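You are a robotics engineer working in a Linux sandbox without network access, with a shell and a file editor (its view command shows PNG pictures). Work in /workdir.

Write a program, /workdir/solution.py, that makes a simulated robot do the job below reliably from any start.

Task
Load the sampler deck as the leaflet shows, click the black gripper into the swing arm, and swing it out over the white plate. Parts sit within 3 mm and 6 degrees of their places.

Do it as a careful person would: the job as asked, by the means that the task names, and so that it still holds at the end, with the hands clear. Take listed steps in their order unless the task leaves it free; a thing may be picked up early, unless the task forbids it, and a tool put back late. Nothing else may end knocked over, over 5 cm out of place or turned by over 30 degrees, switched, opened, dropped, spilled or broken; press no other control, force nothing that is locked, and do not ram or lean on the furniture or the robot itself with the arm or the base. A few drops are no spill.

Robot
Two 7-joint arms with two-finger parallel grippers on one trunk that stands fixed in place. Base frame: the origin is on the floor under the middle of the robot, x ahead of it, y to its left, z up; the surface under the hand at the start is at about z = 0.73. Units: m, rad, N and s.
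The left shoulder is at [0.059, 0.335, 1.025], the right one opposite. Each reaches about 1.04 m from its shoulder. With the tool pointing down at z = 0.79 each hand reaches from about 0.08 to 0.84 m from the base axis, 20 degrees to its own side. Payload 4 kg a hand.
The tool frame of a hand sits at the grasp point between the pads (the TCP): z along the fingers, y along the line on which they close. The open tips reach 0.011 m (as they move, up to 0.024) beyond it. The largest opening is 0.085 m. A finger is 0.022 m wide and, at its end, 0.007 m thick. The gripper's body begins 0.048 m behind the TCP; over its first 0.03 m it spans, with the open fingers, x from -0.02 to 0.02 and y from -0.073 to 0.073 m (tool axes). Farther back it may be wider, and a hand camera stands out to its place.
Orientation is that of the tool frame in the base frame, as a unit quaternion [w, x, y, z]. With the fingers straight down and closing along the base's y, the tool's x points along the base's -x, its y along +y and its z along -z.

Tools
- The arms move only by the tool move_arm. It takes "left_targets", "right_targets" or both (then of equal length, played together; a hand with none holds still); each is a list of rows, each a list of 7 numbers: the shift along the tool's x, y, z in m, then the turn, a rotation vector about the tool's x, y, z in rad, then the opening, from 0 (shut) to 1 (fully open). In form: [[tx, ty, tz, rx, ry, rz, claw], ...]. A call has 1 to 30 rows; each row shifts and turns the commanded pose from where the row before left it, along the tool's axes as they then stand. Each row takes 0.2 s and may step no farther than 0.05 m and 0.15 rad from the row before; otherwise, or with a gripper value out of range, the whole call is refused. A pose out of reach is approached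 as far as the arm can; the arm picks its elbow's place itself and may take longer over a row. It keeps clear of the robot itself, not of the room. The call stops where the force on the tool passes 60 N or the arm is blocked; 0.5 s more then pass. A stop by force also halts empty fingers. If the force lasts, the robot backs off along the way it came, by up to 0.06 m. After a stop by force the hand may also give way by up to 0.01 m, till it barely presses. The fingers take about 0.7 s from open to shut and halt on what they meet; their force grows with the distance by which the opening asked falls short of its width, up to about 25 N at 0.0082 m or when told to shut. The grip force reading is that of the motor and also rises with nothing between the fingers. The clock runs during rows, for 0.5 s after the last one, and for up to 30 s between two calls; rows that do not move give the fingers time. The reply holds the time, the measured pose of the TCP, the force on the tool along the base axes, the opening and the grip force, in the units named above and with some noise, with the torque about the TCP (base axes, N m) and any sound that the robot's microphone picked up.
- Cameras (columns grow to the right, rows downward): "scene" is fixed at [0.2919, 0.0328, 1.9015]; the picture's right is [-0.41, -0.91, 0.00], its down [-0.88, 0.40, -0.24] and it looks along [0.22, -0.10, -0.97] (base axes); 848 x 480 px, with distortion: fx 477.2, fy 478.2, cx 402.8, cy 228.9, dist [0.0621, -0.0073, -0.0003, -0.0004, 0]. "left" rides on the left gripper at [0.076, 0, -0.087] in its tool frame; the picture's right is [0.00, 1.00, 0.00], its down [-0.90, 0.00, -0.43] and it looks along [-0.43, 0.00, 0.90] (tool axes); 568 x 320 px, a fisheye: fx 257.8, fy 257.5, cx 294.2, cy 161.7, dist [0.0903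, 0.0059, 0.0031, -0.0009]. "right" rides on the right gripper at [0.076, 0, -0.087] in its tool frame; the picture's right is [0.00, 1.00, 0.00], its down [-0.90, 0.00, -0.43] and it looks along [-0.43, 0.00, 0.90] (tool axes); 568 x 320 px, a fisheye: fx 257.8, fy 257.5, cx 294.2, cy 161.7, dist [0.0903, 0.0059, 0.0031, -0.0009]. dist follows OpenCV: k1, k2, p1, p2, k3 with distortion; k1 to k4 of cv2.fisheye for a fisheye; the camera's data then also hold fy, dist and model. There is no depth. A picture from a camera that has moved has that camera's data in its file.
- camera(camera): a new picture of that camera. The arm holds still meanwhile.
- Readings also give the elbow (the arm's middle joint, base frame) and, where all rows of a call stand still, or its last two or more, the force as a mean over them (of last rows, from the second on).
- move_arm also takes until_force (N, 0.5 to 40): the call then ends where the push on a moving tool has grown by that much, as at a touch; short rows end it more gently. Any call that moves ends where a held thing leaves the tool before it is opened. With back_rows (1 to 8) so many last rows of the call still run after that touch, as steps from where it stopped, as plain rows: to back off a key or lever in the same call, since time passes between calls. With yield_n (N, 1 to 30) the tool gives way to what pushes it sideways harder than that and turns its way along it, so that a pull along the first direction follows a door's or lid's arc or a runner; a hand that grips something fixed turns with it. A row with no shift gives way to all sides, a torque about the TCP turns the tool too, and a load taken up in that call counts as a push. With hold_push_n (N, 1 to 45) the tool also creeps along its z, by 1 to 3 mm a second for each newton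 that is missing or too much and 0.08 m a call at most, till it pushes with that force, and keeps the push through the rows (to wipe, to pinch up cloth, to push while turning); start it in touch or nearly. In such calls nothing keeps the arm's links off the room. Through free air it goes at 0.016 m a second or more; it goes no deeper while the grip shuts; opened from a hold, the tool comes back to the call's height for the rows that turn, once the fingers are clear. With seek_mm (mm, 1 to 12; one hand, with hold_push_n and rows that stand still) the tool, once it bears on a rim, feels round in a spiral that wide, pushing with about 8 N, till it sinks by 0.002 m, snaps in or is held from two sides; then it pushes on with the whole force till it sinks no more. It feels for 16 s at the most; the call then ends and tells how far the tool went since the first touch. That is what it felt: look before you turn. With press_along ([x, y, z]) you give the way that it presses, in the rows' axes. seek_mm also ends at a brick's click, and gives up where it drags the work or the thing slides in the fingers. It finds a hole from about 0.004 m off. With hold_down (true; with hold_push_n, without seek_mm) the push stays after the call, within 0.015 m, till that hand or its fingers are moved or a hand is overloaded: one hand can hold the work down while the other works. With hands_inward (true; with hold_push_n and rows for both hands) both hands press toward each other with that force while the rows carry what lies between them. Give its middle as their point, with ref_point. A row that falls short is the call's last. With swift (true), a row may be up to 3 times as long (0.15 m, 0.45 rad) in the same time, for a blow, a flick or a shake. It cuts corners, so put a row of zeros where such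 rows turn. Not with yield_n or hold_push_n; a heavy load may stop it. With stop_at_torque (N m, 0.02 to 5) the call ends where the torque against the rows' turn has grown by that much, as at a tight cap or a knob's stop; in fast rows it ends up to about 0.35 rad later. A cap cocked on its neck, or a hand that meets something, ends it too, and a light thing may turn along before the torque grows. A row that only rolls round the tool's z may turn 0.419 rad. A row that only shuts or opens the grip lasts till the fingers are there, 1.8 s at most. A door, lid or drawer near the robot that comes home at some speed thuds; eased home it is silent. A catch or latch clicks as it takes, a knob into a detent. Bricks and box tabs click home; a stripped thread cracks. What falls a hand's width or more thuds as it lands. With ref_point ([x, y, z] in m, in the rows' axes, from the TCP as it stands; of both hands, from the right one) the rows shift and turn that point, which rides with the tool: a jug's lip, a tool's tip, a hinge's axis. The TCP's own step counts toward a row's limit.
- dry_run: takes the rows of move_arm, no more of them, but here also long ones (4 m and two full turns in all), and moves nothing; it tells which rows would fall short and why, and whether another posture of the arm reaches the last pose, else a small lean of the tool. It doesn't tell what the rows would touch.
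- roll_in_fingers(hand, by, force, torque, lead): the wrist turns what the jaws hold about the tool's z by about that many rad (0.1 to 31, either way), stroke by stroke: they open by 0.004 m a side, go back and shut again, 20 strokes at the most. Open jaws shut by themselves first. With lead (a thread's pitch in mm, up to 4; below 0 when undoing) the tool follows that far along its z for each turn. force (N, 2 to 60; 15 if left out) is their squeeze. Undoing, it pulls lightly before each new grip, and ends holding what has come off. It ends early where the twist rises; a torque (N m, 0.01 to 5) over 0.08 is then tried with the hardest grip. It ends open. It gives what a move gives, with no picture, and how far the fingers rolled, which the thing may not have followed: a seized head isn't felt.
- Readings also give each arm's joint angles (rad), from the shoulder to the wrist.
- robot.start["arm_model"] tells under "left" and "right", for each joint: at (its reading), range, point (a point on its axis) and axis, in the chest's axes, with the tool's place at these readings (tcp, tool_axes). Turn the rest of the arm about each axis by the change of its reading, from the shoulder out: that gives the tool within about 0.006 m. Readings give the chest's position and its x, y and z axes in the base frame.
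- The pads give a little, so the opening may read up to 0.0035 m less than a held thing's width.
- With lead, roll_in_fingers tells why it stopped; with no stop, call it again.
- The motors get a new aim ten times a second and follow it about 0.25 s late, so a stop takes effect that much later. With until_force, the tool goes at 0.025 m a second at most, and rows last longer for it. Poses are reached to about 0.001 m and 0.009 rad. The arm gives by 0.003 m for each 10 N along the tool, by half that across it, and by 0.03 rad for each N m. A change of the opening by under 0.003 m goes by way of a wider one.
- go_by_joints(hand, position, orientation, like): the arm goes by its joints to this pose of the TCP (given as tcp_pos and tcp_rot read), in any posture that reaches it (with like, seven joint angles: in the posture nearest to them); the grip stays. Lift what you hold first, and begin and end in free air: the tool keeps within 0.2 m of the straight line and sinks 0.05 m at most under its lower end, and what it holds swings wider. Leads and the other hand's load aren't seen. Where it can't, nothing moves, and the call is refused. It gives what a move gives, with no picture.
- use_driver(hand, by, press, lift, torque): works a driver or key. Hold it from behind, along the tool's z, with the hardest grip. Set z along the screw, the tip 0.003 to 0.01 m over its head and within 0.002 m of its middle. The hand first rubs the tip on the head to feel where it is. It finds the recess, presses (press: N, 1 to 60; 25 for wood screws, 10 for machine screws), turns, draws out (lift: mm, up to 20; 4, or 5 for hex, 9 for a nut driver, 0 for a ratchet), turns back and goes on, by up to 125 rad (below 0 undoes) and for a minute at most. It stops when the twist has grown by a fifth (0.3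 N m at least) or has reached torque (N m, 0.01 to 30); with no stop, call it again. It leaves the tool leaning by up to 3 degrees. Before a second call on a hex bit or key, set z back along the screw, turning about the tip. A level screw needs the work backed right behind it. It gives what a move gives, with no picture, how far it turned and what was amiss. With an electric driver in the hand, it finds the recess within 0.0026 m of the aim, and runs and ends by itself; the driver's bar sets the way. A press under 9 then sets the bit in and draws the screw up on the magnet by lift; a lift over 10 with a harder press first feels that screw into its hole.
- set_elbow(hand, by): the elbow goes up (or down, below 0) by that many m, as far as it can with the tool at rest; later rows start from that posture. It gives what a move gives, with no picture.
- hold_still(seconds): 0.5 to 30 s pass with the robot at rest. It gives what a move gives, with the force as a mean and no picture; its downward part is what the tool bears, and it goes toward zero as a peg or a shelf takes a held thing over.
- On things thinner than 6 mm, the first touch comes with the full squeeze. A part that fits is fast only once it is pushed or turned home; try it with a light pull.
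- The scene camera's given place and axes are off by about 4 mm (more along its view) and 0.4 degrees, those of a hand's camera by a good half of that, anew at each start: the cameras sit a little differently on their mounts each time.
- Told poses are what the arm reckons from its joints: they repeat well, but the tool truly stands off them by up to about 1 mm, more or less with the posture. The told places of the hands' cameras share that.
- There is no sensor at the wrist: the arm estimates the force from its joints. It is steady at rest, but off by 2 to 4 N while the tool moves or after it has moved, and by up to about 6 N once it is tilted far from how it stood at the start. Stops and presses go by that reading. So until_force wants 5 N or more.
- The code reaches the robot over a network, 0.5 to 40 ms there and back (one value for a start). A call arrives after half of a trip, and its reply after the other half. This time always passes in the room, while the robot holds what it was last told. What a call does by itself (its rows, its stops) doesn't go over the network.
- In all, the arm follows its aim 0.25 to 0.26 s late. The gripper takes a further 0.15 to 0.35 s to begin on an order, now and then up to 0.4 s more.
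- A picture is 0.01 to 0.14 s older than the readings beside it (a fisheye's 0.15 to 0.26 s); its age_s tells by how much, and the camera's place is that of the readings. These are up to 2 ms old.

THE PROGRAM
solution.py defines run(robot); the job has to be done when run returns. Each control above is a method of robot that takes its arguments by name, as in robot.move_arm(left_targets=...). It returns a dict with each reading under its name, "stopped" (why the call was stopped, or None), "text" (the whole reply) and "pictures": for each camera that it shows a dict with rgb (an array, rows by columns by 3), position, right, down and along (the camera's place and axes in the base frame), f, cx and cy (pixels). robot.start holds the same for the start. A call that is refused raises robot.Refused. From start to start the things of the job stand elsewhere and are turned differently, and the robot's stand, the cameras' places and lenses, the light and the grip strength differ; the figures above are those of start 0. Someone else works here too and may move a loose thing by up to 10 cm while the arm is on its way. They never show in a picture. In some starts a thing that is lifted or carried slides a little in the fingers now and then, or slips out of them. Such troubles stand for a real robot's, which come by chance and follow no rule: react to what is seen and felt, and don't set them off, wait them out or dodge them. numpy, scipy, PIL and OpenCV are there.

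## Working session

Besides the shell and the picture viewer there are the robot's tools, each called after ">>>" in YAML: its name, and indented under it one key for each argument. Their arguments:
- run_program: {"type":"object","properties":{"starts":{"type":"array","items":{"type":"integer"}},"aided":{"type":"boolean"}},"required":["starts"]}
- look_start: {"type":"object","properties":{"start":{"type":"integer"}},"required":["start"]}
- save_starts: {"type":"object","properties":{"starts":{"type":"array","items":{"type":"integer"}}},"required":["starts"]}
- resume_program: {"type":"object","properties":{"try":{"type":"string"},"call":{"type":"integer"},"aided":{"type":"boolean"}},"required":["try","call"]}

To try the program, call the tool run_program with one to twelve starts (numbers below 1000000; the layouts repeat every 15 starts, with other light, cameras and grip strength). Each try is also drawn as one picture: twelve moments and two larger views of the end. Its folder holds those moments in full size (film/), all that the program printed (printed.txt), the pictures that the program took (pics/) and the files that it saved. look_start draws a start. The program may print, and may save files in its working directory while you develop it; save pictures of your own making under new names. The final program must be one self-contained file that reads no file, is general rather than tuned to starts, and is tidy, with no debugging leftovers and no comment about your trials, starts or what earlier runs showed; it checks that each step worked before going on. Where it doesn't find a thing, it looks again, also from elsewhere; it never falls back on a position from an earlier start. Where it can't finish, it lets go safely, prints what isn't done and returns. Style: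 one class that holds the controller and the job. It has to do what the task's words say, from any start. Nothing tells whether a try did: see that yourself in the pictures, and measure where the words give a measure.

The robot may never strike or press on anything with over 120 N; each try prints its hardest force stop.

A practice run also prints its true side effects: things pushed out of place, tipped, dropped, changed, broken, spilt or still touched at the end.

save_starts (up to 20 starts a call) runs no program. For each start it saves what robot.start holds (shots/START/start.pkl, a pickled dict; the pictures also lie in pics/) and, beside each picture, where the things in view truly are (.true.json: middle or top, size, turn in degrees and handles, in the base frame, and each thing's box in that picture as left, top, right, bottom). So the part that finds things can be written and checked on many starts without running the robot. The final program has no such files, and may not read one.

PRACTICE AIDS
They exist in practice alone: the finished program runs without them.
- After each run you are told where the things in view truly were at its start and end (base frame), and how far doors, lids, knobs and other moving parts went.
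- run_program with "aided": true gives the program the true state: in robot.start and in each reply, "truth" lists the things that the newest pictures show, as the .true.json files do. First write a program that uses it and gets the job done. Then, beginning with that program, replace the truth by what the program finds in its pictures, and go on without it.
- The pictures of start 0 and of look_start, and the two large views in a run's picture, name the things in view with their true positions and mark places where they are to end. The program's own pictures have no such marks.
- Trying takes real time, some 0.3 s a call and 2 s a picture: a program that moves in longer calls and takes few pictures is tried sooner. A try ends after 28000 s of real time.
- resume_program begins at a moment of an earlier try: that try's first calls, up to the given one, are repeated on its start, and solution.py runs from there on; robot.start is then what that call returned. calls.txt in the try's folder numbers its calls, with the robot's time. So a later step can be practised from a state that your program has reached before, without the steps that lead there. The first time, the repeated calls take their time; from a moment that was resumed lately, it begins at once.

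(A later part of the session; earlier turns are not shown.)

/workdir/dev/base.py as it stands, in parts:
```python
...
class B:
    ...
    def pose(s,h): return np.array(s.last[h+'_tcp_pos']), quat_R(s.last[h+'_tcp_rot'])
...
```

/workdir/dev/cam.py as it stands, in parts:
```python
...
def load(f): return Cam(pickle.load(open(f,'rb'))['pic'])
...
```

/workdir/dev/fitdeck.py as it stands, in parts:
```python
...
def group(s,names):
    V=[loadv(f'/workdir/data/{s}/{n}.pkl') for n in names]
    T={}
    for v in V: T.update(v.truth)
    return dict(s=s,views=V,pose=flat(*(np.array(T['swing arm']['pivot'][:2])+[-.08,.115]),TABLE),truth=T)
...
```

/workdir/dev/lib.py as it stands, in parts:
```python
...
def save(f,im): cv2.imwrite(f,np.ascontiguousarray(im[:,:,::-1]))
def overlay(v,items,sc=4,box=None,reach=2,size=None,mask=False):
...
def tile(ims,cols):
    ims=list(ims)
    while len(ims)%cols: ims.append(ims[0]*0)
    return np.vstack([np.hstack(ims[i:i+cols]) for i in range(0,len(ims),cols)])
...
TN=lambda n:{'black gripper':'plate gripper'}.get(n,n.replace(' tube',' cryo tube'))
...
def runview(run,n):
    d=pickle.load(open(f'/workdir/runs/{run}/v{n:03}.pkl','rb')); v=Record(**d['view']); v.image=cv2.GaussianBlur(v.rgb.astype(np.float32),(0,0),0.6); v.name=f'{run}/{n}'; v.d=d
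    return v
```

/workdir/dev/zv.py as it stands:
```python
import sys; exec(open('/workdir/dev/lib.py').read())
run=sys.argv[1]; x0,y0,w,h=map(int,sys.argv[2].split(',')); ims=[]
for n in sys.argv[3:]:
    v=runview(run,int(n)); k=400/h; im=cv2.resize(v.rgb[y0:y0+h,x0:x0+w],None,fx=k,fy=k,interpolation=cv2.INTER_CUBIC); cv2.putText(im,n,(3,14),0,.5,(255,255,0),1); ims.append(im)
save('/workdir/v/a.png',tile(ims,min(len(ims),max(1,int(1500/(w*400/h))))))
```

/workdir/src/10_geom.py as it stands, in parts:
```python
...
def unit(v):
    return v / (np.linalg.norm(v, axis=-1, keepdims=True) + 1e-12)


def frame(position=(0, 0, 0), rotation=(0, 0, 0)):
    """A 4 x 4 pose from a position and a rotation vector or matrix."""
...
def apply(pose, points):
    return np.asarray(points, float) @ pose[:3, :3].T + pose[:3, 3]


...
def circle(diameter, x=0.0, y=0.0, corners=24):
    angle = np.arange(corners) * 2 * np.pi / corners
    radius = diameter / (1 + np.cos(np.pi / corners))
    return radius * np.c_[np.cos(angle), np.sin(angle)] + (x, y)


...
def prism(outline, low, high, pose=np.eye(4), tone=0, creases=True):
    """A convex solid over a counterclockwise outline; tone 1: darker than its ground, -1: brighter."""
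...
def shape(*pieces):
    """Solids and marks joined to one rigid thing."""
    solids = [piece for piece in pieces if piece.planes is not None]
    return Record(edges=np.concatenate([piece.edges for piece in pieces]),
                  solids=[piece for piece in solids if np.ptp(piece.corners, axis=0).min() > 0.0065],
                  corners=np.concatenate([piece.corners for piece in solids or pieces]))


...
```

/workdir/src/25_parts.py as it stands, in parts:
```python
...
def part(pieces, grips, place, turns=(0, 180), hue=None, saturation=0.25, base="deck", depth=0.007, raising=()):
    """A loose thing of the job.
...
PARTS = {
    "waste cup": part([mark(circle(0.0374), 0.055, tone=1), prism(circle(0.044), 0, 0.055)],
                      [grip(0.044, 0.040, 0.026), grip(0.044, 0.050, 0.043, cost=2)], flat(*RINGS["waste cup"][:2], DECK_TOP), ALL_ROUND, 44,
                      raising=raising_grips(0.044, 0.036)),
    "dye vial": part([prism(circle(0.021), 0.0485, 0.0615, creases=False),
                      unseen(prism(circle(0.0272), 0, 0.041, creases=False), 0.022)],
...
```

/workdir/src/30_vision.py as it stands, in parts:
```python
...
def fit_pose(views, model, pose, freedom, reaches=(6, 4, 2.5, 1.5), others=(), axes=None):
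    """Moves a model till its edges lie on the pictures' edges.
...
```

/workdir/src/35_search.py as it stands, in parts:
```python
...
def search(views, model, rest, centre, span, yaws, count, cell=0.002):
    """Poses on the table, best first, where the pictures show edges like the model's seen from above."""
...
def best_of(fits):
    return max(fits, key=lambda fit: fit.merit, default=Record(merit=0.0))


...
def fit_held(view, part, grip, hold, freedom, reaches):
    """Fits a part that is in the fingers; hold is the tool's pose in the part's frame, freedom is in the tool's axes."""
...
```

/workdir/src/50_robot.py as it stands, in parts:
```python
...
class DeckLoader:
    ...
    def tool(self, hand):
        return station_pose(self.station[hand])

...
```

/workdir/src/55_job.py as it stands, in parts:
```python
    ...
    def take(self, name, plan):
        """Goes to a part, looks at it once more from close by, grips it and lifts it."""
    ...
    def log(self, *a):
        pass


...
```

```bash
cd /workdir; cp solution.py dev/sol_017.py; python dev/dg.py 017_start39 017_start42 017_start43 017_start44; for s in 40 41; do echo; sed -n '/= yellow tube/,$p' runs/017_start$s/log.txt | cut -c1-170; done
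```

```text
## 017_start39
   [84 154s] ===== orange trough left w 0.028 turn 0 lean 20 cost 2.4 [44.0, 37.0]
      [93 169s] held  v35 [-0.7, -0.1, 4.6] [-0.0, -3.9, 0.0] agr 0.69 m 0.65 n93 TRUE-est [1, 0, -2] tilt 0
      [95 171s] held  v36 [-0.1, 0.1, 0.2] [0.0, 0.0, -0.0] agr 0.65 m 0.61 n93 TRUE-est [1, 0, -2] tilt 5
   [239 449s] note swing left -0.38257507643845434
## 017_start42
   [186 336s] ===== plate cover right w 0.059 turn 0 lean 10 cost 4.6 [75.0, 75.0]
      [200 361s] seat [1.5, 0.2, 7.0, 5.3, 3.1, -3.4] F[0.7, -1.4, 2.7] op0.0592 g23.5
      [202 362s] held  v64 [1.5, -0.1, -0.7] [0.0, -4.7, 0.1] agr 0.76 m 0.76 n101 TRUE-est [1, -1, 1] tilt 4
      [208 369s] seat [0.5, -0.0, 8.6, 6.0, 0.1, 2.0] F[-0.3, -0.7, 1.1] op0.0592 g23.3
      [210 370s] held  v66 [1.1, -0.1, -0.4] [-0.0, -4.0, 0.1] agr 0.82 m 0.82 n92 TRUE-est [1, -2, 1] tilt 3
      [216 376s] seat [-0.0, -0.8, 8.7, -0.3, 0.3, -0.5] F[1.0, -2.1, 0.7] op0.0592 g23.0
      [218 378s] held  v68 [1.1, -0.2, 0.1] [0.1, -3.6, 0.1] agr 0.77 m 0.77 n93 TRUE-est [1, -2, 0] tilt 3
   [262 461s] note swing left 0.534561684328946
## 017_start43
   [83 146s] ===== orange trough left w 0.028 turn 0 lean 0 cost 2.6 [44.0, 37.0]
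      [89 156s] held  v34 [-1.0, 0.0, 1.1] [-0.0, 0.3, 0.2] agr 0.50 m 0.48 n112 TRUE-est [3, 0, 0] tilt 0
      [92 162s] held  v35 [-0.6, 0.1, -0.0] [-0.1, 0.1, 0.1] agr 0.66 m 0.63 n116 TRUE-est [3, 0, 0] tilt 1
      [95 166s] seat [-1.3, -0.7, 4.1, -1.4, 3.4, -0.1] F[-6.1, 1.2, 6.3] op0.0279 g30.9
      [97 167s] held  v36 [-0.1, 0.2, -0.1] [-0.0, -0.0, 0.0] agr 0.66 m 0.62 n111 TRUE-est [3, 0, 0] tilt 0
      [100 170s] held  v37 [0.1, 0.1, 0.0] [-0.0, -0.0, -0.0] agr 0.64 m 0.61 n111 TRUE-est [3, -1, 1] tilt 1
      [103 174s] seat [-1.1, -1.0, 4.6, -1.5, 2.6, -2.7] F[-7.3, 2.3, 7.9] op0.0279 g30.7
      [105 176s] held  v38 [-0.2, -0.4, 0.1] [-0.0, 0.0, -0.1] agr 0.66 m 0.63 n114 TRUE-est [3, 0, 0] tilt 0
      [108 178s] held  v39 [0.0, 0.2, -0.1] [-0.0, 0.1, 0.0] agr 0.66 m 0.62 n116 TRUE-est [3, 0, 0] tilt 0
      [111 183s] seat [1.1, -1.7, 5.9, 3.1, 7.3, 0.9] F[-3.5, 1.8, 7.9] op0.0279 g30.5
      [113 184s] held  v40 [-0.3, -0.1, 0.2] [0.0, 0.2, -0.1] agr 0.65 m 0.62 n115 TRUE-est [3, -1, 0] tilt 1
      [116 187s] held  v41 [0.1, -0.2, 0.1] [0.0, 0.2, 0.0] agr 0.67 m 0.64 n112 TRUE-est [3, 0, 0] tilt 0
   [208 351s] ===== plate cover right w 0.059 turn 0 lean 0 cost 3.7 [75.0, 75.0]
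      [222 378s] seat [0.5, -0.2, 7.7, 2.6, 0.0, -0.8] F[-0.5, -0.9, 1.2] op0.0592 g30.6
   [238 399s] ===== black gripper right w 0.034 turn 0 lean -10 cost 1.1 [50.0, 50.0]
      [247 414s] held  v78 [1.2, 0.2, 4.5] [0.0, -0.1, -0.0] agr 0.70 m 0.70 n145 TRUE-est [1, 0, 0] tilt 0
   [267 457s] note swing left -0.028874592054222326
## 017_start44
   [144 263s] ===== yellow tube left w 0.018 turn 0 lean 0 cost 1.2 [34.0, 34.0]
      [158 291s] inspect yellow tu v52 [0.9, 0.6, 1.0] [0.5, 0.4, -0.0] agr 0.81 m 0.80 n49 TRUE-est [-1, -1, -3] tilt 0
   [237 439s] note swing left 0.06383133017048544

[153 274s] ===== yellow tube left w 0.018 turn 0 lean 46 cost 3.7 [34.0, 34.0]
[155 278s] take  v53 [-0.4, -0.3, 0.0] [0.0, 0.0, 0.0] agr 0.72 m 0.71 n73 TRUE-est [1, 0, 0] tilt 0
[158 284s] grip F[-3.4, 1.0, 0.5] op0.018 g33.4
[159 284s] held  v54 [-0.1, -0.0, 0.1] [-0.1, 0.0, -0.1] agr 0.73 m 0.72 n42 TRUE-est [1, 0, 0] tilt 0
[162 290s] held  v55 [1.0, -0.1, -0.8] [-0.0, 5.1, -0.0] agr 0.78 m 0.77 n27 TRUE-est [-3, 0, -1] tilt 0
[162 290s] align [0.8, -2.0, -1.7, 0.5, -87.6, -16.7] reg [0.3, 0.7, 0.8] [-0.1, 0.1, -0.0]
[164 291s] held  v56 [-2.4, 0.2, 3.1] [-0.0, 0.2, -0.0] agr 0.71 m 0.70 n29 TRUE-est [-1, 0, -4] tilt 5
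[164 291s] align [-0.2, 0.6, 4.2, -5.9, -4.6, -1.6] reg [0.4, 0.5, 0.7] [-0.0, 0.0, -0.0]
[167 296s] seat [0.5, 0.1, 23.1, -4.9, -0.8, 1.2] F[-4.0, 0.9, 2.4] op0.018 g33.4
[169 298s] held  v57 [-3.7, -0.2, 3.8] [-0.0, 0.3, -0.0] agr 0.79 m 0.77 n27 TRUE-est [2, 0, -8] tilt 6
[172 300s] held  v58 [0.2, 0.1, 0.1] [-0.0, -0.0, -0.0] agr 0.71 m 0.70 n26 TRUE-est [2, 0, -8] tilt 7
[172 300s] align [-0.7, -0.0, -1.2, -3.3, 1.8, 2.0] reg [0.7, 0.5, 0.8] [-0.0, 0.0, -0.0]
[175 306s] seat [0.8, 0.3, 18.2, 5.4, -2.4, 0.7] F[-2.5, -1.4, 1.1] op0.018 g34.2
[177 307s] held  v59 [-0.0, 0.3, 0.0] [0.0, -0.0, 0.0] agr 0.79 m 0.78 n26 TRUE-est [2, 0, -8] tilt 7
[180 310s] held  v60 [0.3, -0.1, 0.3] [-0.0, -0.0, -0.0] agr 0.72 m 0.71 n27 TRUE-est [2, 0, -9] tilt 7
[180 310s] align [-0.7, -0.5, -0.2, 3.1, 1.8, 6.6] reg [0.3, 0.4, 0.6] [-0.1, 0.0, -0.0]
[183 315s] seat [0.5, -0.2, 17.7, 1.7, 3.1, 6.1] F[-3.7, 1.1, 1.2] op0.018 g33.8
[185 317s] held  v61 [0.0, -0.0, 0.1] [-0.0, -0.0, -0.0] agr 0.85 m 0.83 n28 TRUE-est [1, 0, -8] tilt 7
[188 319s] held  v62 [0.3, -0.2, 0.2] [-0.0, 0.0, -0.0] agr 0.78 m 0.77 n28 TRUE-est [1, -1, -9] tilt 7
[188 319s] align [-0.5, 0.1, -0.8, 0.7, 2.6, -0.3] reg [0.3, 0.4, 0.6] [-0.1, 0.0, -0.0]
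[191 324s] seat [0.4, -0.4, 17.7, 3.8, 5.0, 2.9] F[-2.8, 1.9, 1.9] op0.018 g34.0
[193 326s] held  v63 [-0.5, 0.3, -0.4] [-0.0, -0.0, -0.0] agr 0.75 m 0.74 n29 TRUE-est [2, 0, -9] tilt 8
[196 328s] held  v64 [-0.0, -0.2, 0.0] [-0.0, -0.0, -0.0] agr 0.82 m 0.81 n27 TRUE-est [2, 0, -9] tilt 8
[196 328s] align [0.5, -0.4, -0.1, 5.0, -0.8, 7.5] reg [0.6, 0.5, 0.6] [-0.1, 0.0, -0.1]
[199 334s] seat [-0.1, -0.1, 17.7, 1.6, 3.2, 3.4] F[-3.1, -0.1, 1.0] op0.018 g33.7
[201 335s] held  v65 [-0.0, 0.3, 0.0] [-0.0, -0.0, -0.0] agr 0.72 m 0.71 n27 TRUE-est [1, 0, -10] tilt 8
[204 338s] held  v66 [0.1, 0.0, 0.1] [0.0, 0.0, 0.0] agr 0.84 m 0.83 n28 TRUE-est [2, 0, -9] tilt 8
[204 338s] align [-0.5, -1.5, 0.1, 6.8, -4.6, 3.2] reg [0.4, 0.8, 0.6] [-0.1, 0.0, -0.0]
[207 343s] seat [0.5, -0.8, 17.7, 1.9, 2.0, 1.7] F[-2.4, 0.5, 0.8] op0.018 g34.1
[209 345s] held  v67 [0.1, -0.3, 0.1] [0.0, 0.0, 0.0] agr 0.82 m 0.81 n28 TRUE-est [1, 0, -10] tilt 10
[210 346s] note yellow tube SETBACK it jams
[224 378s] astray yellow tube m 0.59 [455.7, -272.5, 739.0] up 0.00 TRUE-est [1, 0, 0] tilt 89
[224 378s] ===== yellow tube right w 0.018 turn 0 lean 54 cost 5.8 [34.0, 34.0]
[226 382s] take  v71 [-0.5, 0.6, 0.0] [0.0, 0.0, -0.2] agr 0.64 m 0.63 n76 TRUE-est [1, -1, 0] tilt 89
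[229 388s] grip F[3.4, -0.8, -0.7] op0.0 g23.7
[229 388s] note yellow tube SETBACK the grip has the wrong width
[237 403s] astray yellow tube m 0.57 [453.5, -269.0, 739.0] up 0.00 TRUE-est [1, -1, -1] tilt 89
[237 403s] ===== yellow tube right w 0.018 turn 0 lean 54 cost 5.5 [34.0, 34.0]
[239 407s] take  v75 [1.1, -0.9, 0.0] [0.0, 0.0, 0.0] agr 0.66 m 0.65 n76 TRUE-est [0, 0, -1] tilt 89
[242 413s] grip F[2.3, -0.3, -0.7] op0.0 g24.3
[242 413s] note yellow tube SETBACK the grip has the wrong width
[250 428s] astray yellow tube m 0.58 [450.2, -270.6, 739.0] up 0.00 TRUE-est [1, 0, -1] tilt 89
[250 428s] ===== yellow tube right w 0.018 turn 0 lean 54 cost 5.5 [34.0, 34.0]
[252 432s] take  v79 [0.7, -0.4, 0.0] [0.0, 0.0, -0.3] agr 0.64 m 0.64 n76 TRUE-est [1, 1, -1] tilt 89
[255 438s] grip F[3.7, -0.2, -0.3] op0.0 g26.9
[255 438s] note yellow tube SETBACK the grip has the wrong width
[263 453s] astray yellow tube m 0.58 [449.1, -269.7, 739.0] up 0.00 TRUE-est [1, 0, -1] tilt 89
[263 453s] ===== yellow tube right w 0.018 turn 0 lean 54 cost 5.5 [34.0, 34.0]
[265 457s] take  v83 [0.4, -0.1, 0.0] [-0.0, -0.0, -0.1] agr 0.63 m 0.63 n76 TRUE-est [0, 0, -1] tilt 89
[268 464s] grip F[3.0, -0.5, -0.4] op0.0 g26.8
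[268 464s] note yellow tube SETBACK the grip has the wrong width
[276 479s] astray yellow tube m 0.59 [446.8, -268.7, 739.0] up 0.00 TRUE-est [1, -1, -1] tilt 89
[276 479s] ===== yellow tube right w 0.018 turn 0 lean 54 cost 5.5 [34.0, 34.0]
[278 482s] take  v87 [0.3, 0.0, 0.0] [0.0, 0.0, -0.3] agr 0.64 m 0.63 n76 TRUE-est [0, -1, -1] tilt 89
[281 489s] grip F[2.5, -0.4, 0.0] op0.0 g26.6
[281 489s] note yellow tube SETBACK the grip has the wrong width
[289 504s] astray yellow tube m 0.58 [444.2, -268.7, 739.0] up 0.00 TRUE-est [1, 0, -1] tilt 89
[289 504s] ===== yellow tube right w 0.018 turn 0 lean 54 cost 5.5 [34.0, 34.0]
[291 508s] take  v91 [0.9, -0.5, 0.0] [0.0, 0.0, -0.1] agr 0.64 m 0.63 n76 TRUE-est [0, 1, -1] tilt 89
[294 514s] grip F[2.5, -0.4, 0.7] op0.0 g24.9
[294 514s] note yellow tube SETBACK the grip has the wrong width
[302 529s] astray yellow tube m 0.58 [443.5, -265.9, 739.0] up 0.00 TRUE-est [1, 0, -1] tilt 89

[198 352s] ===== yellow tube right w 0.018 turn 0 lean 10 cost 1.4 [34.0, 34.0]
[201 363s] take  v66 [0.3, -0.2, 0.0] [0.0, 0.0, 0.0] agr 0.69 m 0.68 n68 TRUE-est [0, 0, 0] tilt 0
[204 369s] grip F[-1.4, -0.4, 0.2] op0.0182 g22.0
[205 369s] held  v67 [-0.1, -0.4, -0.0] [0.0, -0.0, -0.0] agr 0.51 m 0.50 n48 TRUE-est [0, 0, -1] tilt 0
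[208 373s] held  v68 [-3.0, -0.0, 6.9] [0.0, -22.8, -0.0] agr 0.54 m 0.53 n27 TRUE-est [18, 0, -3] tilt 0
[208 373s] align [-2.5, -1.1, 6.8, 2.4, 404.9, -0.5] reg [1.4, 0.6, 0.8] [0.1, 0.2, -0.0]
[210 377s] held  v69 [-6.4, 0.4, 8.4] [-0.0, -13.1, -0.0] agr 0.51 m 0.51 n40 TRUE-est [37, 0, -8] tilt 32
[210 377s] align [-0.5, -2.4, 1.0, -1.2, 211.9, -12.1] reg [1.4, 0.6, 1.4] [0.0, 0.0, -0.1]
[212 380s] held  v70 [-0.2, 0.0, -0.2] [0.0, 0.0, 0.0] agr 0.48 m 0.47 n40 TRUE-est [39, -1, -8] tilt 48
[212 380s] align [-1.1, 2.9, 9.0, 3.4, 15.1, 5.7] reg [1.6, 0.3, 0.9] [0.0, 0.1, -0.0]
[214 381s] held  v71 [-0.2, -0.0, -0.2] [0.0, -0.1, 0.0] agr 0.61 m 0.60 n40 TRUE-est [39, -1, -8] tilt 49
[214 381s] align [0.7, 0.3, -0.1, -4.7, -3.3, -3.0] reg [1.6, 0.1, 1.3] [0.1, 0.1, -0.0]
[217 387s] seat [-1.3, 0.8, 6.9, -1.9, 1.5, 2.5] F[-4.1, -0.3, 2.3] op0.0172 g21.7
[220 395s] inspect yellow tu v72 [0.6, -0.4, -0.0] [0.0, 0.1, -0.0] agr 0.25 m 0.04 n47 TRUE-est [12, 29, -28] tilt 89
[223 399s]     set_elbow ['right hand out of reach, approached as far as the arm can: row 1']
[228 408s] astray yellow tube m 0.58 [578.0, -13.9, 751.0] up 0.00 TRUE-est [-1, 0, 0] tilt 89
```

```bash
cd /workdir && python dev/zv.py 017_start41 214,110,160,160 67 68 69 && cp v/a.png v/b.png && python dev/zv.py 017_start40 214,110,160,160 54 55 56 && python -c "
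import cv2,numpy as np
cv2.imwrite('v/a.png',np.vstack([cv2.imread('v/b.png'),cv2.imread('v/a.png')]))"
```

```text
(no output)
```

View /workdir/v/a.png

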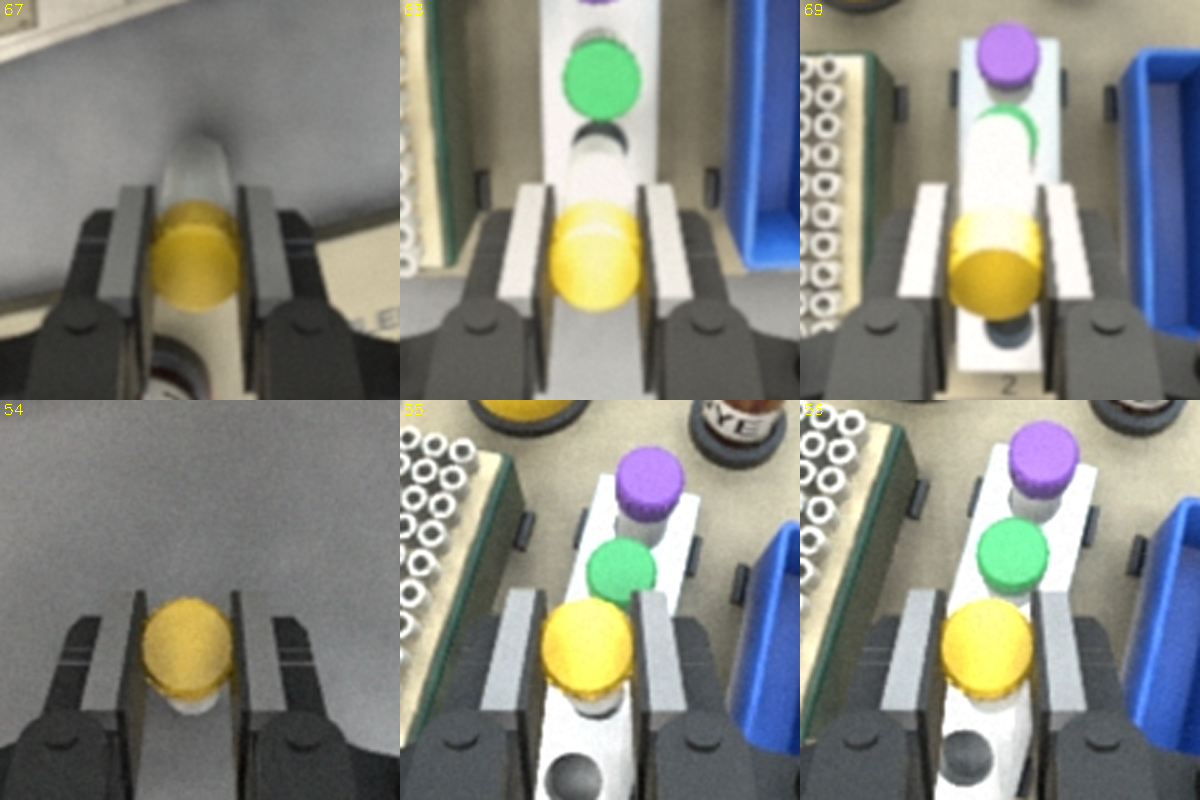

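```bash
cd /workdir
cat > dev/held.py <<'EOF'
exec(open('/workdir/dev/lib.py').read())
import re
def sequences(prefixes):
    for pre in prefixes:
        for d in sorted(glob.glob(f'/workdir/runs/{pre}*')):
            run=d.split('/')[-1]; seq=None
            for l in open(d+'/log.txt'):
                if '=====' in l:
                    if seq and len(seq)>1: yield run,seq
                    seq=[]
                m=re.search(r'\] held +v(\d+)',l)
                if m and seq is not None: seq.append(int(m.group(1)))
            if seq and len(seq)>1: yield run,seq
def terr(name,v,pose):
    t=v.d['fresh'].get(TN(name))
    if not t: return None
    c=PARTS[name].model.corners; c=apply(pose,(c.min(0)+c.max(0))/2)
    return (t['centre']-c)@v.tool[:3,:3]*1000, t['tilt'], np.degrees(np.arccos(min(pose[2,2],1)))
EOF
cat > dev/t12.py <<'EOF'
import glob,re,numpy as np,collections
S=collections.defaultdict(list); H=collections.defaultdict(list); T=collections.defaultdict(list)
for d in sorted(glob.glob('/workdir/runs/01[4-7]*')):
    for l in open(d+'/log.txt'):
        m=re.search(r'===== (\w+ \w+) (\w+)',l)
        if m: cur=m.group(1); cur='tube' if cur.endswith(' tube') else 'trough' if 'trough' in cur else cur; first=True; hand=m.group(2); nh=0
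        m=re.search(r'seat \[([-\d., ]+)\]',l)
        if m and first: S[cur].append([float(x) for x in m.group(1).split(',')][:3]); first=False
        m=re.search(r'\] held.*TRUE-est \[([-\d, ]+)\]',l)
        if m:
            nh+=1
            if nh==1: H[cur].append([float(x) for x in m.group(1).split(',')])
        m=re.search(r'\] take.*TRUE-est \[([-\d, ]+)\]',l)
        if m: T[cur].append([float(x) for x in m.group(1).split(',')])
np.set_printoptions(precision=2,suppress=True)
for k in S:
    s=np.array(S[k]); h=np.array(H[k]); t=np.array(T[k]); t=t[np.abs(t).max(1)<6]
    print(f'{k:14}',len(s),'seat',s[:,:2].mean(0),s[:,:2].std(0),'held',h.mean(0),h.std(0),'take',t.mean(0),t.std(0))
EOF
python dev/t12.py; python dev/dg.py 017_start41 | head -30; python dev/zv.py 017_start40 164,60,240,200 71 72 75
```

```text
waste cup      16 seat [0.32 0.21] [0.31 0.28] held [ 0.69 -0.12  0.06] [0.58 0.6  0.56] take [ 0.69 -0.06  0.  ] [0.58 0.56 0.  ]
dye vial       16 seat [0.36 0.08] [0.19 0.31] held [ 0.56 -0.25  0.19] [0.79 0.56 0.39] take [0.19 0.12 0.  ] [0.63 0.6  0.  ]
tube block     16 seat [0.14 0.16] [0.32 0.22] held [ 0.35 -0.41  0.18] [0.59 0.6  0.38] take [ 0.29 -0.12  0.  ] [0.75 0.68 0.  ]
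trough         32 seat [ 0.03 -0.1 ] [0.45 0.26] held [ 0.47 -0.44  0.47] [0.9  0.61 0.5 ] take [0.18 0.3  0.  ] [0.8  0.72 0.  ]
tip rack       16 seat [0.26 0.18] [0.32 0.25] held [ 0.44 -0.38 -0.12] [0.86 0.6  0.33] take [ 0.19 -0.19  0.  ] [0.73 0.95 0.  ]
tube           63 seat [ 0.11 -0.03] [0.45 0.42] held [-0.27 -0.16 -0.25] [0.8  0.54 0.71] take [ 0.16  0.2  -0.07] [0.63 0.77 0.26]
assay plate    13 seat [ 0.12 -0.12] [0.17 0.35] held [ 0.57 -0.14  0.57] [0.73 0.52 0.49] take [0.2 0.2 0. ] [0.75 0.65 0.  ]
plate cover    13 seat [0.43 0.02] [0.45 0.25] held [ 0.54 -0.31  0.38] [0.5  0.61 0.74] take [-0.08  0.62  0.  ] [0.62 0.74 0.  ]
black gripper  13 seat [0.14 0.08] [0.37 0.53] held [ 0.54 -0.38 -0.08] [0.63 0.84 0.27] take [-0.08  0.08  0.  ] [0.73 0.83 0.  ]
## 017_start41
   [115 208s] ===== purple tube right w 0.018 turn 0 lean 10 cost 1.3 [34.0, 34.0]
      [125 228s] held  v43 [-1.1, -0.3, 1.4] [0.1, 2.6, 0.0] agr 0.59 m 0.59 n48 TRUE-est [-1, 1, -1] tilt 1
      [127 230s] held  v44 [-0.8, -0.0, 0.5] [-0.1, 2.6, -0.0] agr 0.55 m 0.55 n49 TRUE-est [-1, 1, -2] tilt 2
      [129 231s] held  v45 [-2.2, 0.1, 1.6] [0.0, 4.0, -0.0] agr 0.47 m 0.46 n50 TRUE-est [-3, 0, -4] tilt 5
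      [131 233s] held  v46 [-0.4, 0.4, 0.4] [-0.1, 0.6, -0.0] agr 0.48 m 0.47 n49 TRUE-est [-2, 0, -4] tilt 9
      [134 238s] seat [0.3, 0.8, 21.0, 2.2, -1.6, -2.3] F[-2.4, -0.5, 0.9] op0.0175 g21.2
      [136 240s] held  v47 [-0.1, 0.1, 0.0] [-0.1, -0.1, -0.0] agr 0.53 m 0.52 n50 TRUE-est [-2, 0, -4] tilt 10
      [139 242s] held  v48 [0.0, -0.3, 0.0] [0.0, -0.0, 0.0] agr 0.50 m 0.49 n50 TRUE-est [-2, -1, -4] tilt 10
      [142 247s] seat [-0.2, 0.7, 20.9, -5.4, -1.0, -3.1] F[-2.0, -1.6, -0.1] op0.0175 g21.8
      [144 249s] held  v49 [-0.1, 0.1, -0.0] [-0.0, -0.0, -0.0] agr 0.51 m 0.50 n49 TRUE-est [-2, 0, -4] tilt 10
      [147 251s] held  v50 [-0.7, -0.2, -0.5] [0.1, 4.0, -0.0] agr 0.57 m 0.57 n51 TRUE-est [-4, 0, -4] tilt 10
      [149 253s] held  v51 [-0.6, -0.1, -0.6] [0.1, 4.9, -0.0] agr 0.50 m 0.49 n52 TRUE-est [-6, 0, -3] tilt 13
      [151 254s] held  v52 [3.9, -0.0, 0.9] [0.0, -16.6, -0.0] agr 0.55 m 0.54 n47 TRUE-est [1, 0, -4] tilt 18
      [153 257s] held  v53 [-0.7, 0.3, -0.8] [-0.2, 2.5, -0.0] agr 0.51 m 0.51 n50 TRUE-est [-1, 0, -3] tilt 2
      [155 258s] held  v54 [-1.6, -0.0, 1.7] [0.0, 3.8, -0.0] agr 0.61 m 0.61 n49 TRUE-est [-1, 0, -4] tilt 4
      [155 258s] note purple tube SETBACK it does not stay still in the fingers
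      [168 291s] astray purple tube m 0.67 [371.3, 15.6, 730.0] up 1.00 TRUE-est [-1, -1, 0] tilt 0
   [198 352s] ===== yellow tube right w 0.018 turn 0 lean 10 cost 1.4 [34.0, 34.0]
      [208 373s] held  v68 [-3.0, -0.0, 6.9] [0.0, -22.8, -0.0] agr 0.54 m 0.53 n27 TRUE-est [18, 0, -3] tilt 0
      [210 377s] held  v69 [-6.4, 0.4, 8.4] [-0.0, -13.1, -0.0] agr 0.51 m 0.51 n40 TRUE-est [37, 0, -8] tilt 32
      [212 380s] held  v70 [-0.2, 0.0, -0.2] [0.0, 0.0, 0.0] agr 0.48 m 0.47 n40 TRUE-est [39, -1, -8] tilt 48
      [214 381s] held  v71 [-0.2, -0.0, -0.2] [0.0, -0.1, 0.0] agr 0.61 m 0.60 n40 TRUE-est [39, -1, -8] tilt 49
      [217 387s] seat [-1.3, 0.8, 6.9, -1.9, 1.5, 2.5] F[-4.1, -0.3, 2.3] op0.0172 g21.7
      [220 395s] inspect yellow tu v72 [0.6, -0.4, -0.0] [0.0, 0.1, -0.0] agr 0.25 m 0.04 n47 TRUE-est [12, 29, -28] tilt 89
      [223 399s]     set_elbow ['right hand out of reach, approached as far as the arm can: row 1']
      [228 408s] astray yellow tube m 0.58 [578.0, -13.9, 751.0] up 0.00 TRUE-est [-1, 0, 0] tilt 89
```

View /workdir/v/a.png

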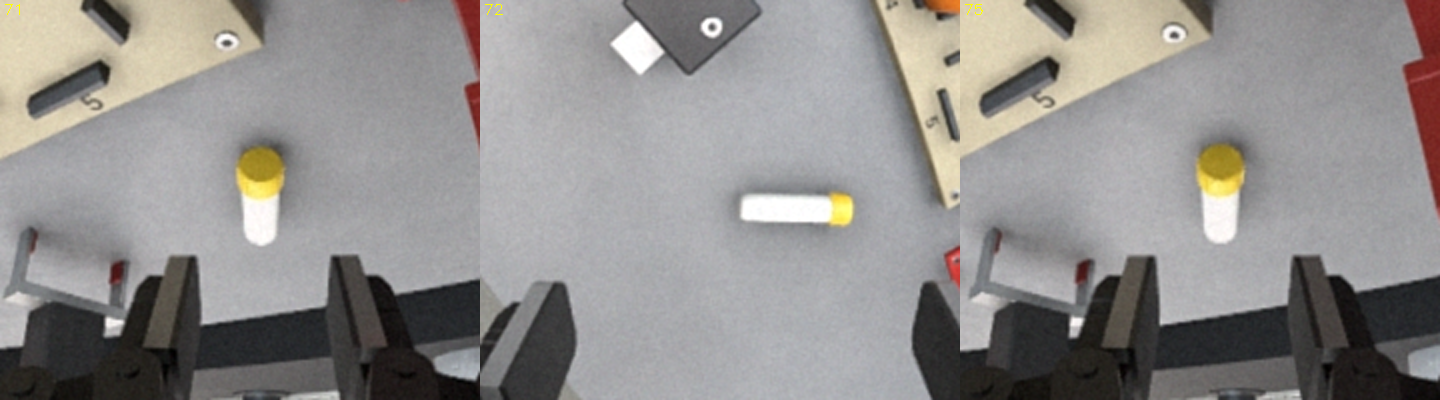

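```bash
cd /workdir && cat > dev/t13.py <<'EOF'
exec(open('/workdir/dev/held.py').read())
# merits of same / best drop / best turn for each later held view
def cap(part):
    p=Record(**vars(part)); m=part.model
    if part.base=='tube block': p.model=Record(edges=m.edges[m.edges[:,14]>0.05],solids=m.solids,corners=m.corners)
    return p
out=[]
for run,seq in sequences(sys.argv[1:]):
    v=runview(run,seq[0]); name,g,hold=v.d['extra']; g=Record(**g); part=cap(PARTS[name])
    f0=fit_held(v,PARTS[name],g,hold,(0.0015,0.001,0.0005,0.004,0.004,0.006),(4,2.5,1.5)); hold=f0.hold
    m0=fit_held(v,part,g,hold,(0.0004,0.0004,0.0004,0.003,0.004,0.003),(2,1.5)).merit
    for n in seq[1:2]:
        v=runview(run,n); same=fit_held(v,part,g,hold,(0.0004,0.0004,0.0004,0.003,0.004,0.003),(2,1.5))
        down=unit(-v.tool[2,:3]*(1,0,1)); pivot=frame(apply(inverse(hold),g.point))
        def tr(drop,pitch,fr,aside=0): 
            f=fit_held(v,part,g,hold@inverse(pivot@frame(drop*down+(aside,0,0),(0,pitch,0))@inverse(pivot)),fr,(2.5,1.5)); f.k=(drop*1000,np.degrees(pitch)); return f
        D=best_of([tr(d,0,(0.0005,0.0004,0.0005,0.003,0.004,0.003)) for d in np.arange(.002,.027,.0015)])
        T=best_of([tr(d,p,(0.001,0.0004,0.001,0.003,0.015,0.003)) for d in np.arange(0,.012,.002) for p in (.035,-.035,.07,-.07,.12,-.12)]) if not part.round else D
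        e=[terr(name,v,f.pose) for f in (same,D,T)]
        if e[0] is None: continue
        out.append((name,run[4:],n,m0,same.merit,D.merit,D.k[0],T.merit,T.k,[x[0] for x in e],e[0][1]))
pickle.dump(out,open('/tmp/t13_%s.pkl'%sys.argv[1],'wb'))
EOF
(python dev/t13.py 014 015 016 & python dev/t13.py 017; wait); cat > dev/t13b.py <<'EOF'
import pickle,glob,numpy as np
O=sum((pickle.load(open(f,'rb')) for f in glob.glob('/tmp/t13_*.pkl')),[])
print(len(O))
for o in sorted(O,key=lambda o:o[0][-4:]):
    name,run,n,m0,s,d,dk,t,tk,e,tilt=o
    if max(d,t)>s+0.02 or np.abs(e[0]).max()>2.6 or s<.7*m0:
        print(f'{name:13} {run} v{n} ref {m0:.2f} same {s:.2f} drop {d:.2f} ({dk:.1f}) turn {t:.2f} ({tk[0]:.0f},{tk[1]:.0f}) err',*[x.round().astype(int).tolist() for x in e],'tilt',tilt)
EOF
python dev/t13b.py
```

```text
71
assay plate   start39 v60 ref 0.62 same 0.57 drop 0.67 (2.0) turn 0.68 (2,2) err [0, -1, 1] [0, -1, 1] [0, -1, 1] tilt 0
assay plate   start43 v65 ref 0.56 same 0.55 drop 0.48 (2.0) turn 0.57 (0,2) err [0, -1, 0] [0, -1, -1] [0, -1, 0] tilt 1
tube block    start40 v27 ref 0.82 same 0.73 drop 0.67 (2.0) turn 0.75 (0,2) err [0, -1, 0] [0, -1, -1] [0, -1, 0] tilt 1
orange trough start39 v35 ref 0.73 same 0.43 drop 0.61 (3.5) turn 0.65 (4,-4) err [-1, 0, 3] [0, 0, 0] [1, 0, -1] tilt 0
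blue trough   start40 v31 ref 0.40 same 0.47 drop 0.48 (2.0) turn 0.60 (0,-4) err [0, 0, 1] [1, 0, -1] [0, 0, 2] tilt 1
orange trough start40 v35 ref 0.61 same 0.55 drop 0.55 (2.0) turn 0.61 (0,-2) err [1, -1, 0] [1, -1, -2] [1, -1, 0] tilt 0
blue trough   start41 v31 ref 0.40 same 0.26 drop 0.40 (2.0) turn 0.57 (0,2) err [1, -1, 0] [1, 0, -2] [0, 1, 0] tilt 1
orange trough start41 v35 ref 0.51 same 0.53 drop 0.54 (2.0) turn 0.60 (0,-2) err [0, 0, 0] [0, 0, -2] [1, 0, 0] tilt 0
blue trough   start42 v31 ref 0.32 same 0.52 drop 0.59 (2.0) turn 0.62 (2,2) err [1, -1, 0] [1, -1, -2] [1, -1, -2] tilt 0
orange trough start42 v35 ref 0.49 same 0.45 drop 0.38 (2.0) turn 0.50 (0,2) err [0, 0, 0] [-1, 0, -1] [0, 0, 0] tilt 0
blue trough   start43 v31 ref 0.48 same 0.56 drop 0.60 (2.0) turn 0.55 (2,-2) err [0, 0, 1] [0, 0, -1] [1, 0, 0] tilt 0
orange trough start43 v35 ref 0.53 same 0.63 drop 0.60 (2.0) turn 0.64 (0,2) err [3, 0, 0] [3, 0, -1] [3, 0, 0] tilt 1
blue trough   start44 v31 ref 0.57 same 0.55 drop 0.56 (2.0) turn 0.65 (2,-2) err [0, 0, 0] [1, 0, -2] [1, 0, -2] tilt 0
plate cover   start39 v64 ref 0.71 same 0.72 drop 0.61 (2.0) turn 0.79 (0,-2) err [0, 0, 1] [-1, 0, 0] [-1, 0, 1] tilt 0
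plate cover   start42 v63 ref 0.72 same 0.73 drop 0.69 (2.0) turn 0.76 (2,-2) err [2, -1, 1] [2, -1, 0] [1, -1, 1] tilt 0
plate cover   start43 v69 ref 0.50 same 0.57 drop 0.40 (2.0) turn 0.71 (0,-2) err [0, 0, 1] [0, 1, -1] [0, 0, 2] tilt 1
plate cover   start44 v63 ref 0.46 same 0.44 drop 0.43 (2.0) turn 0.67 (0,-7) err [1, 0, 1] [1, 1, 0] [1, 0, 2] tilt 1
black gripper start43 v78 ref 0.76 same 0.31 drop 0.73 (5.0) turn 0.72 (6,2) err [2, 0, 5] [1, 0, 0] [1, 0, 0] tilt 0
tip rack      start40 v43 ref 0.58 same 0.56 drop 0.45 (2.0) turn 0.60 (0,4) err [1, -1, 0] [1, -1, -1] [1, -1, 0] tilt 0
tip rack      start42 v39 ref 0.61 same 0.60 drop 0.35 (2.0) turn 0.62 (0,-2) err [-1, -2, -1] [0, -2, -4] [-1, -2, -1] tilt 0
tip rack      start43 v45 ref 0.57 same 0.52 drop 0.35 (2.0) turn 0.58 (0,2) err [0, 0, 0] [1, 0, -2] [1, -1, 0] tilt 0
tip rack      start44 v39 ref 0.58 same 0.50 drop 0.53 (2.0) turn 0.54 (0,2) err [-1, -1, -1] [0, -1, -1] [0, -1, -1] tilt 0
yellow tube   start39 v52 ref 0.67 same 0.47 drop 0.51 (2.0) turn 0.51 (2,0) err [-2, -1, 1] [-1, -1, -1] [-1, -1, -1] tilt 0
purple tube   start40 v47 ref 0.67 same 0.61 drop 0.68 (2.0) turn 0.68 (2,0) err [0, 1, 1] [1, 1, -1] [1, 1, -1] tilt 2
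green tube    start40 v51 ref 0.59 same 0.53 drop 0.61 (2.0) turn 0.61 (2,0) err [0, 1, 1] [1, 0, -1] [1, 0, -1] tilt 1
purple tube   start41 v43 ref 0.53 same 0.40 drop 0.54 (3.5) turn 0.54 (4,0) err [0, 1, 1] [1, 1, -2] [1, 1, -2] tilt 1
purple tube   start41 v60 ref 0.32 same 0.29 drop 0.31 (2.0) turn 0.31 (2,0) err [0, 0, 1] [0, 0, -1] [0, 0, -1] tilt 2
green tube    start41 v64 ref 0.34 same 0.23 drop 0.66 (2.0) turn 0.66 (2,0) err [-1, 1, 2] [-1, 1, 0] [-1, 1, 0] tilt 0
purple tube   start42 v43 ref 0.38 same 0.34 drop 0.63 (2.0) turn 0.63 (2,0) err [-1, 0, 0] [-1, -1, -2] [-1, -1, -2] tilt 1
red tube      start42 v55 ref 0.20 same 0.17 drop 0.73 (2.0) turn 0.73 (2,0) err [-1, -1, 1] [-1, -1, -2] [-1, -1, -2] tilt 1
purple tube   start43 v49 ref 0.59 same 0.60 drop 0.67 (6.5) turn 0.67 (7,0) err [1, 1, 0] [4, 1, -5] [4, 1, -5] tilt 1
purple tube   start44 v43 ref 0.67 same 0.56 drop 0.61 (2.0) turn 0.61 (2,0) err [0, 0, 0] [1, 0, -1] [1, 0, -1] tilt 0Traceback (most recent call last):
  File "/workdir/dev/t13.py", line 10, in <module>
    f0=fit_held(v,PARTS[name],g,hold,(0.0015,0.001,0.0005,0.004,0.004,0.006),(4,2.5,1.5)); hold=f0.hold
  File "<string>", line 685, in fit_held
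AttributeError: 'types.SimpleNamespace' object has no attribute 'point'
```

```bash
cd /workdir && cat > dev/t14.py <<'EOF'
exec(open('/workdir/dev/held.py').read())
ims=[]
for run,n in [('017_start42',54),('017_start42',55),('017_start41',63),('017_start41',64),('017_start43',48),('017_start43',49),('017_start41',42),('017_start41',43)]:
    v=runview(run,n); name,g,hold=v.d['extra']; g=Record(**g)
    if len(ims)%2==0: H=fit_held(v,PARTS[name],g,hold,(0.0015,0.001,0.0005,0.004,0.004,0.006),(4,2.5,1.5)).hold
    ims.append(overlay(v,[(PARTS[name].model,v.tool@inverse(H))],size=380))
save('v/a.png',tile(ims,4))
EOF
python dev/t14.py
```

```text
(no output)
```

View /workdir/v/a.png

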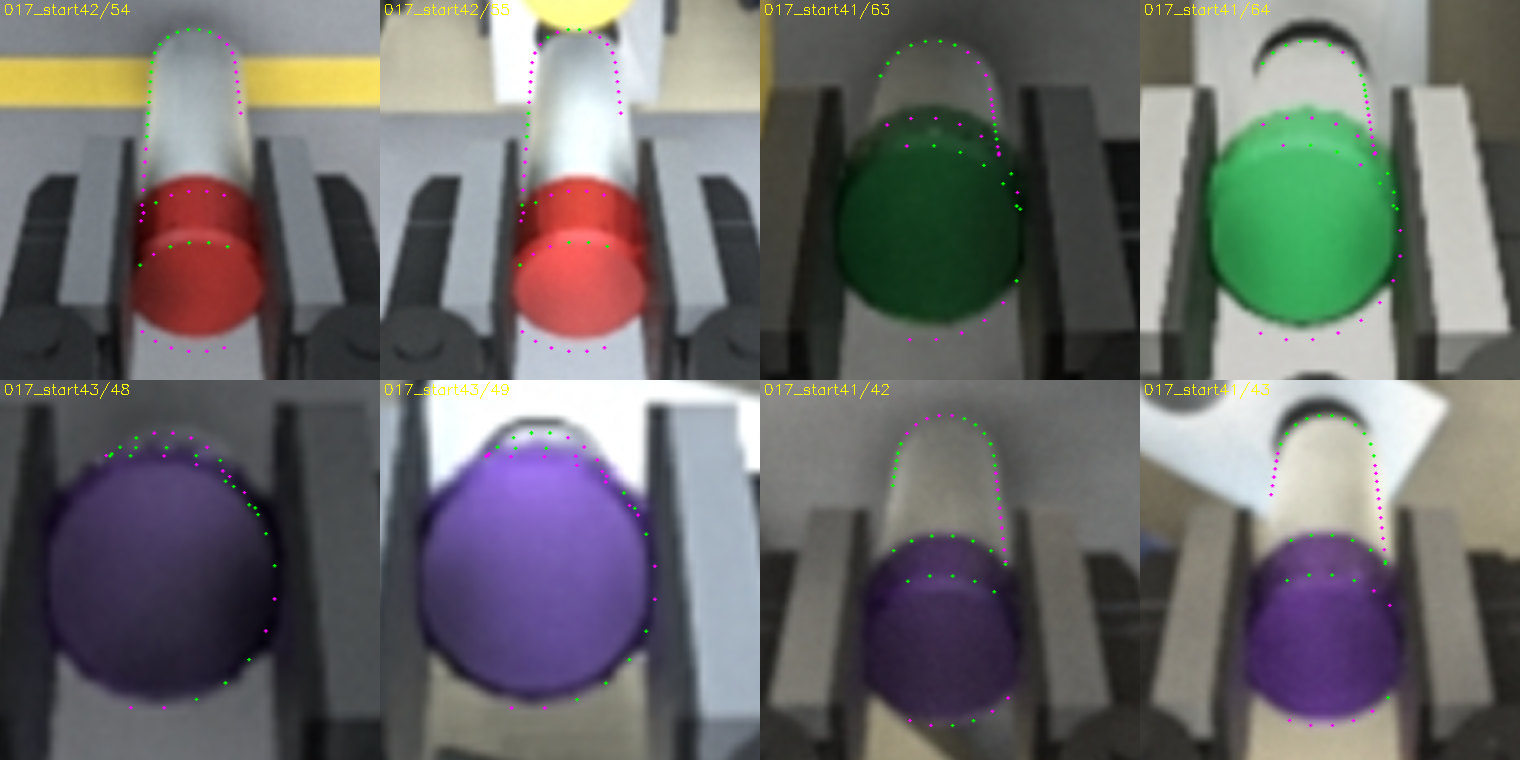

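```bash
cd /workdir && cat >> dev/held.py <<'EOF'
def logged(prefixes,kinds):
    for pre in prefixes:
        for d in sorted(glob.glob(f'/workdir/runs/{pre}*')):
            run=d.split('/')[-1]; name=None
            for l in open(d+'/log.txt'):
                m=re.search(r'===== (\w+ \w+)',l)
                if m: name=m.group(1); k=0
                m=re.search(r'\] (take|held) +v(\d+)',l)
                if m:
                    kind=m.group(1)
                    if kind=='held': kind='grip' if k==0 else 'hover' if k==1 else 'later'; k+=1
                    if kind in kinds: yield run,name,kind,int(m.group(2))
EOF
cat > dev/t15.py <<'EOF'
exec(open('/workdir/dev/held.py').read())
from scipy.optimize import minimize
D=[]
for run,name,kind,n in logged(['015','016','017'],('take','grip')):
    if not name.endswith(' tube'): continue
    v=runview(run,n); t=v.d['fresh'].get(TN(name))
    if not t or t['tilt']>1 or t['centre'][2]<.758: continue
    p=v.d['poses'].get(name)
    if p is None or np.linalg.norm(p[:2,3]-t['centre'][:2])>.004: continue
    D.append((kind,v,p))
print(len(D),t['size'])
def score(x,kind):
    z0,z1,dc,db,f=x
    M=shape(prism(circle(db),f,z0,creases=False),prism(circle(dc),z0,z1))
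    return np.mean([fit_pose([v],M,p,(.002,.002,0,0,0,0),(3,2,1.5)).agreement for k,v,p in D if k==kind])
base=[.054,.065,.018,.0155,0]
for kind in ('take','grip'):
    x=list(base); print(kind,score(x,kind))
    for it in range(2):
        for i,vals in enumerate([np.arange(.051,.0561,.0005),np.arange(.0625,.0661,.0005),np.arange(.017,.0191,.0004),np.arange(.0148,.0169,.0004),(0,.001,.002)]):
            s=[score(x[:i]+[a]+x[i+1:],kind) for a in vals]; x[i]=float(vals[int(np.argmax(s))])
        print(np.round(x,4),max(s))
EOF
time python dev/t15.py
```

```text
93 [0.018, 0.018, 0.065]
take 0.7147269486392832
[0.0535 0.065  0.0182 0.0164 0.002 ] 0.760431892322849
[0.0545 0.0645 0.0182 0.0164 0.002 ] 0.7713246890748738
grip 0.5571937511316651
[0.054  0.065  0.0178 0.016  0.002 ] 0.6205416964570148
[0.0535 0.065  0.0178 0.016  0.002 ] 0.6343777139358864
real	0m31.934s
user	0m28.855s
sys	0m0.435s
```

```bash
cd /workdir && cat > dev/t14.py <<'EOF'
exec(open('/workdir/dev/held.py').read())
ims=[]
L=sys.argv[1:]
for a in L:
    run,n=a.split(':'); v=runview(run,int(n)); name,g,hold=v.d['extra']; g=Record(**g)
    if len(ims)%2==0: H=fit_held(v,PARTS[name],g,hold,(0.0015,0.001,0.0005,0.004,0.004,0.006),(4,2.5,1.5)).hold
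    ims.append(overlay(v,[(PARTS[name].model,v.tool@inverse(H))],size=500))
save('v/a.png',tile(ims,4 if len(ims)>4 else 2))
EOF
python dev/t14.py 017_start43:34 017_start43:35 017_start41:30 017_start41:31 017_start44:62 017_start44:63 017_start43:68 017_start43:69
```

```text
(no output)
```

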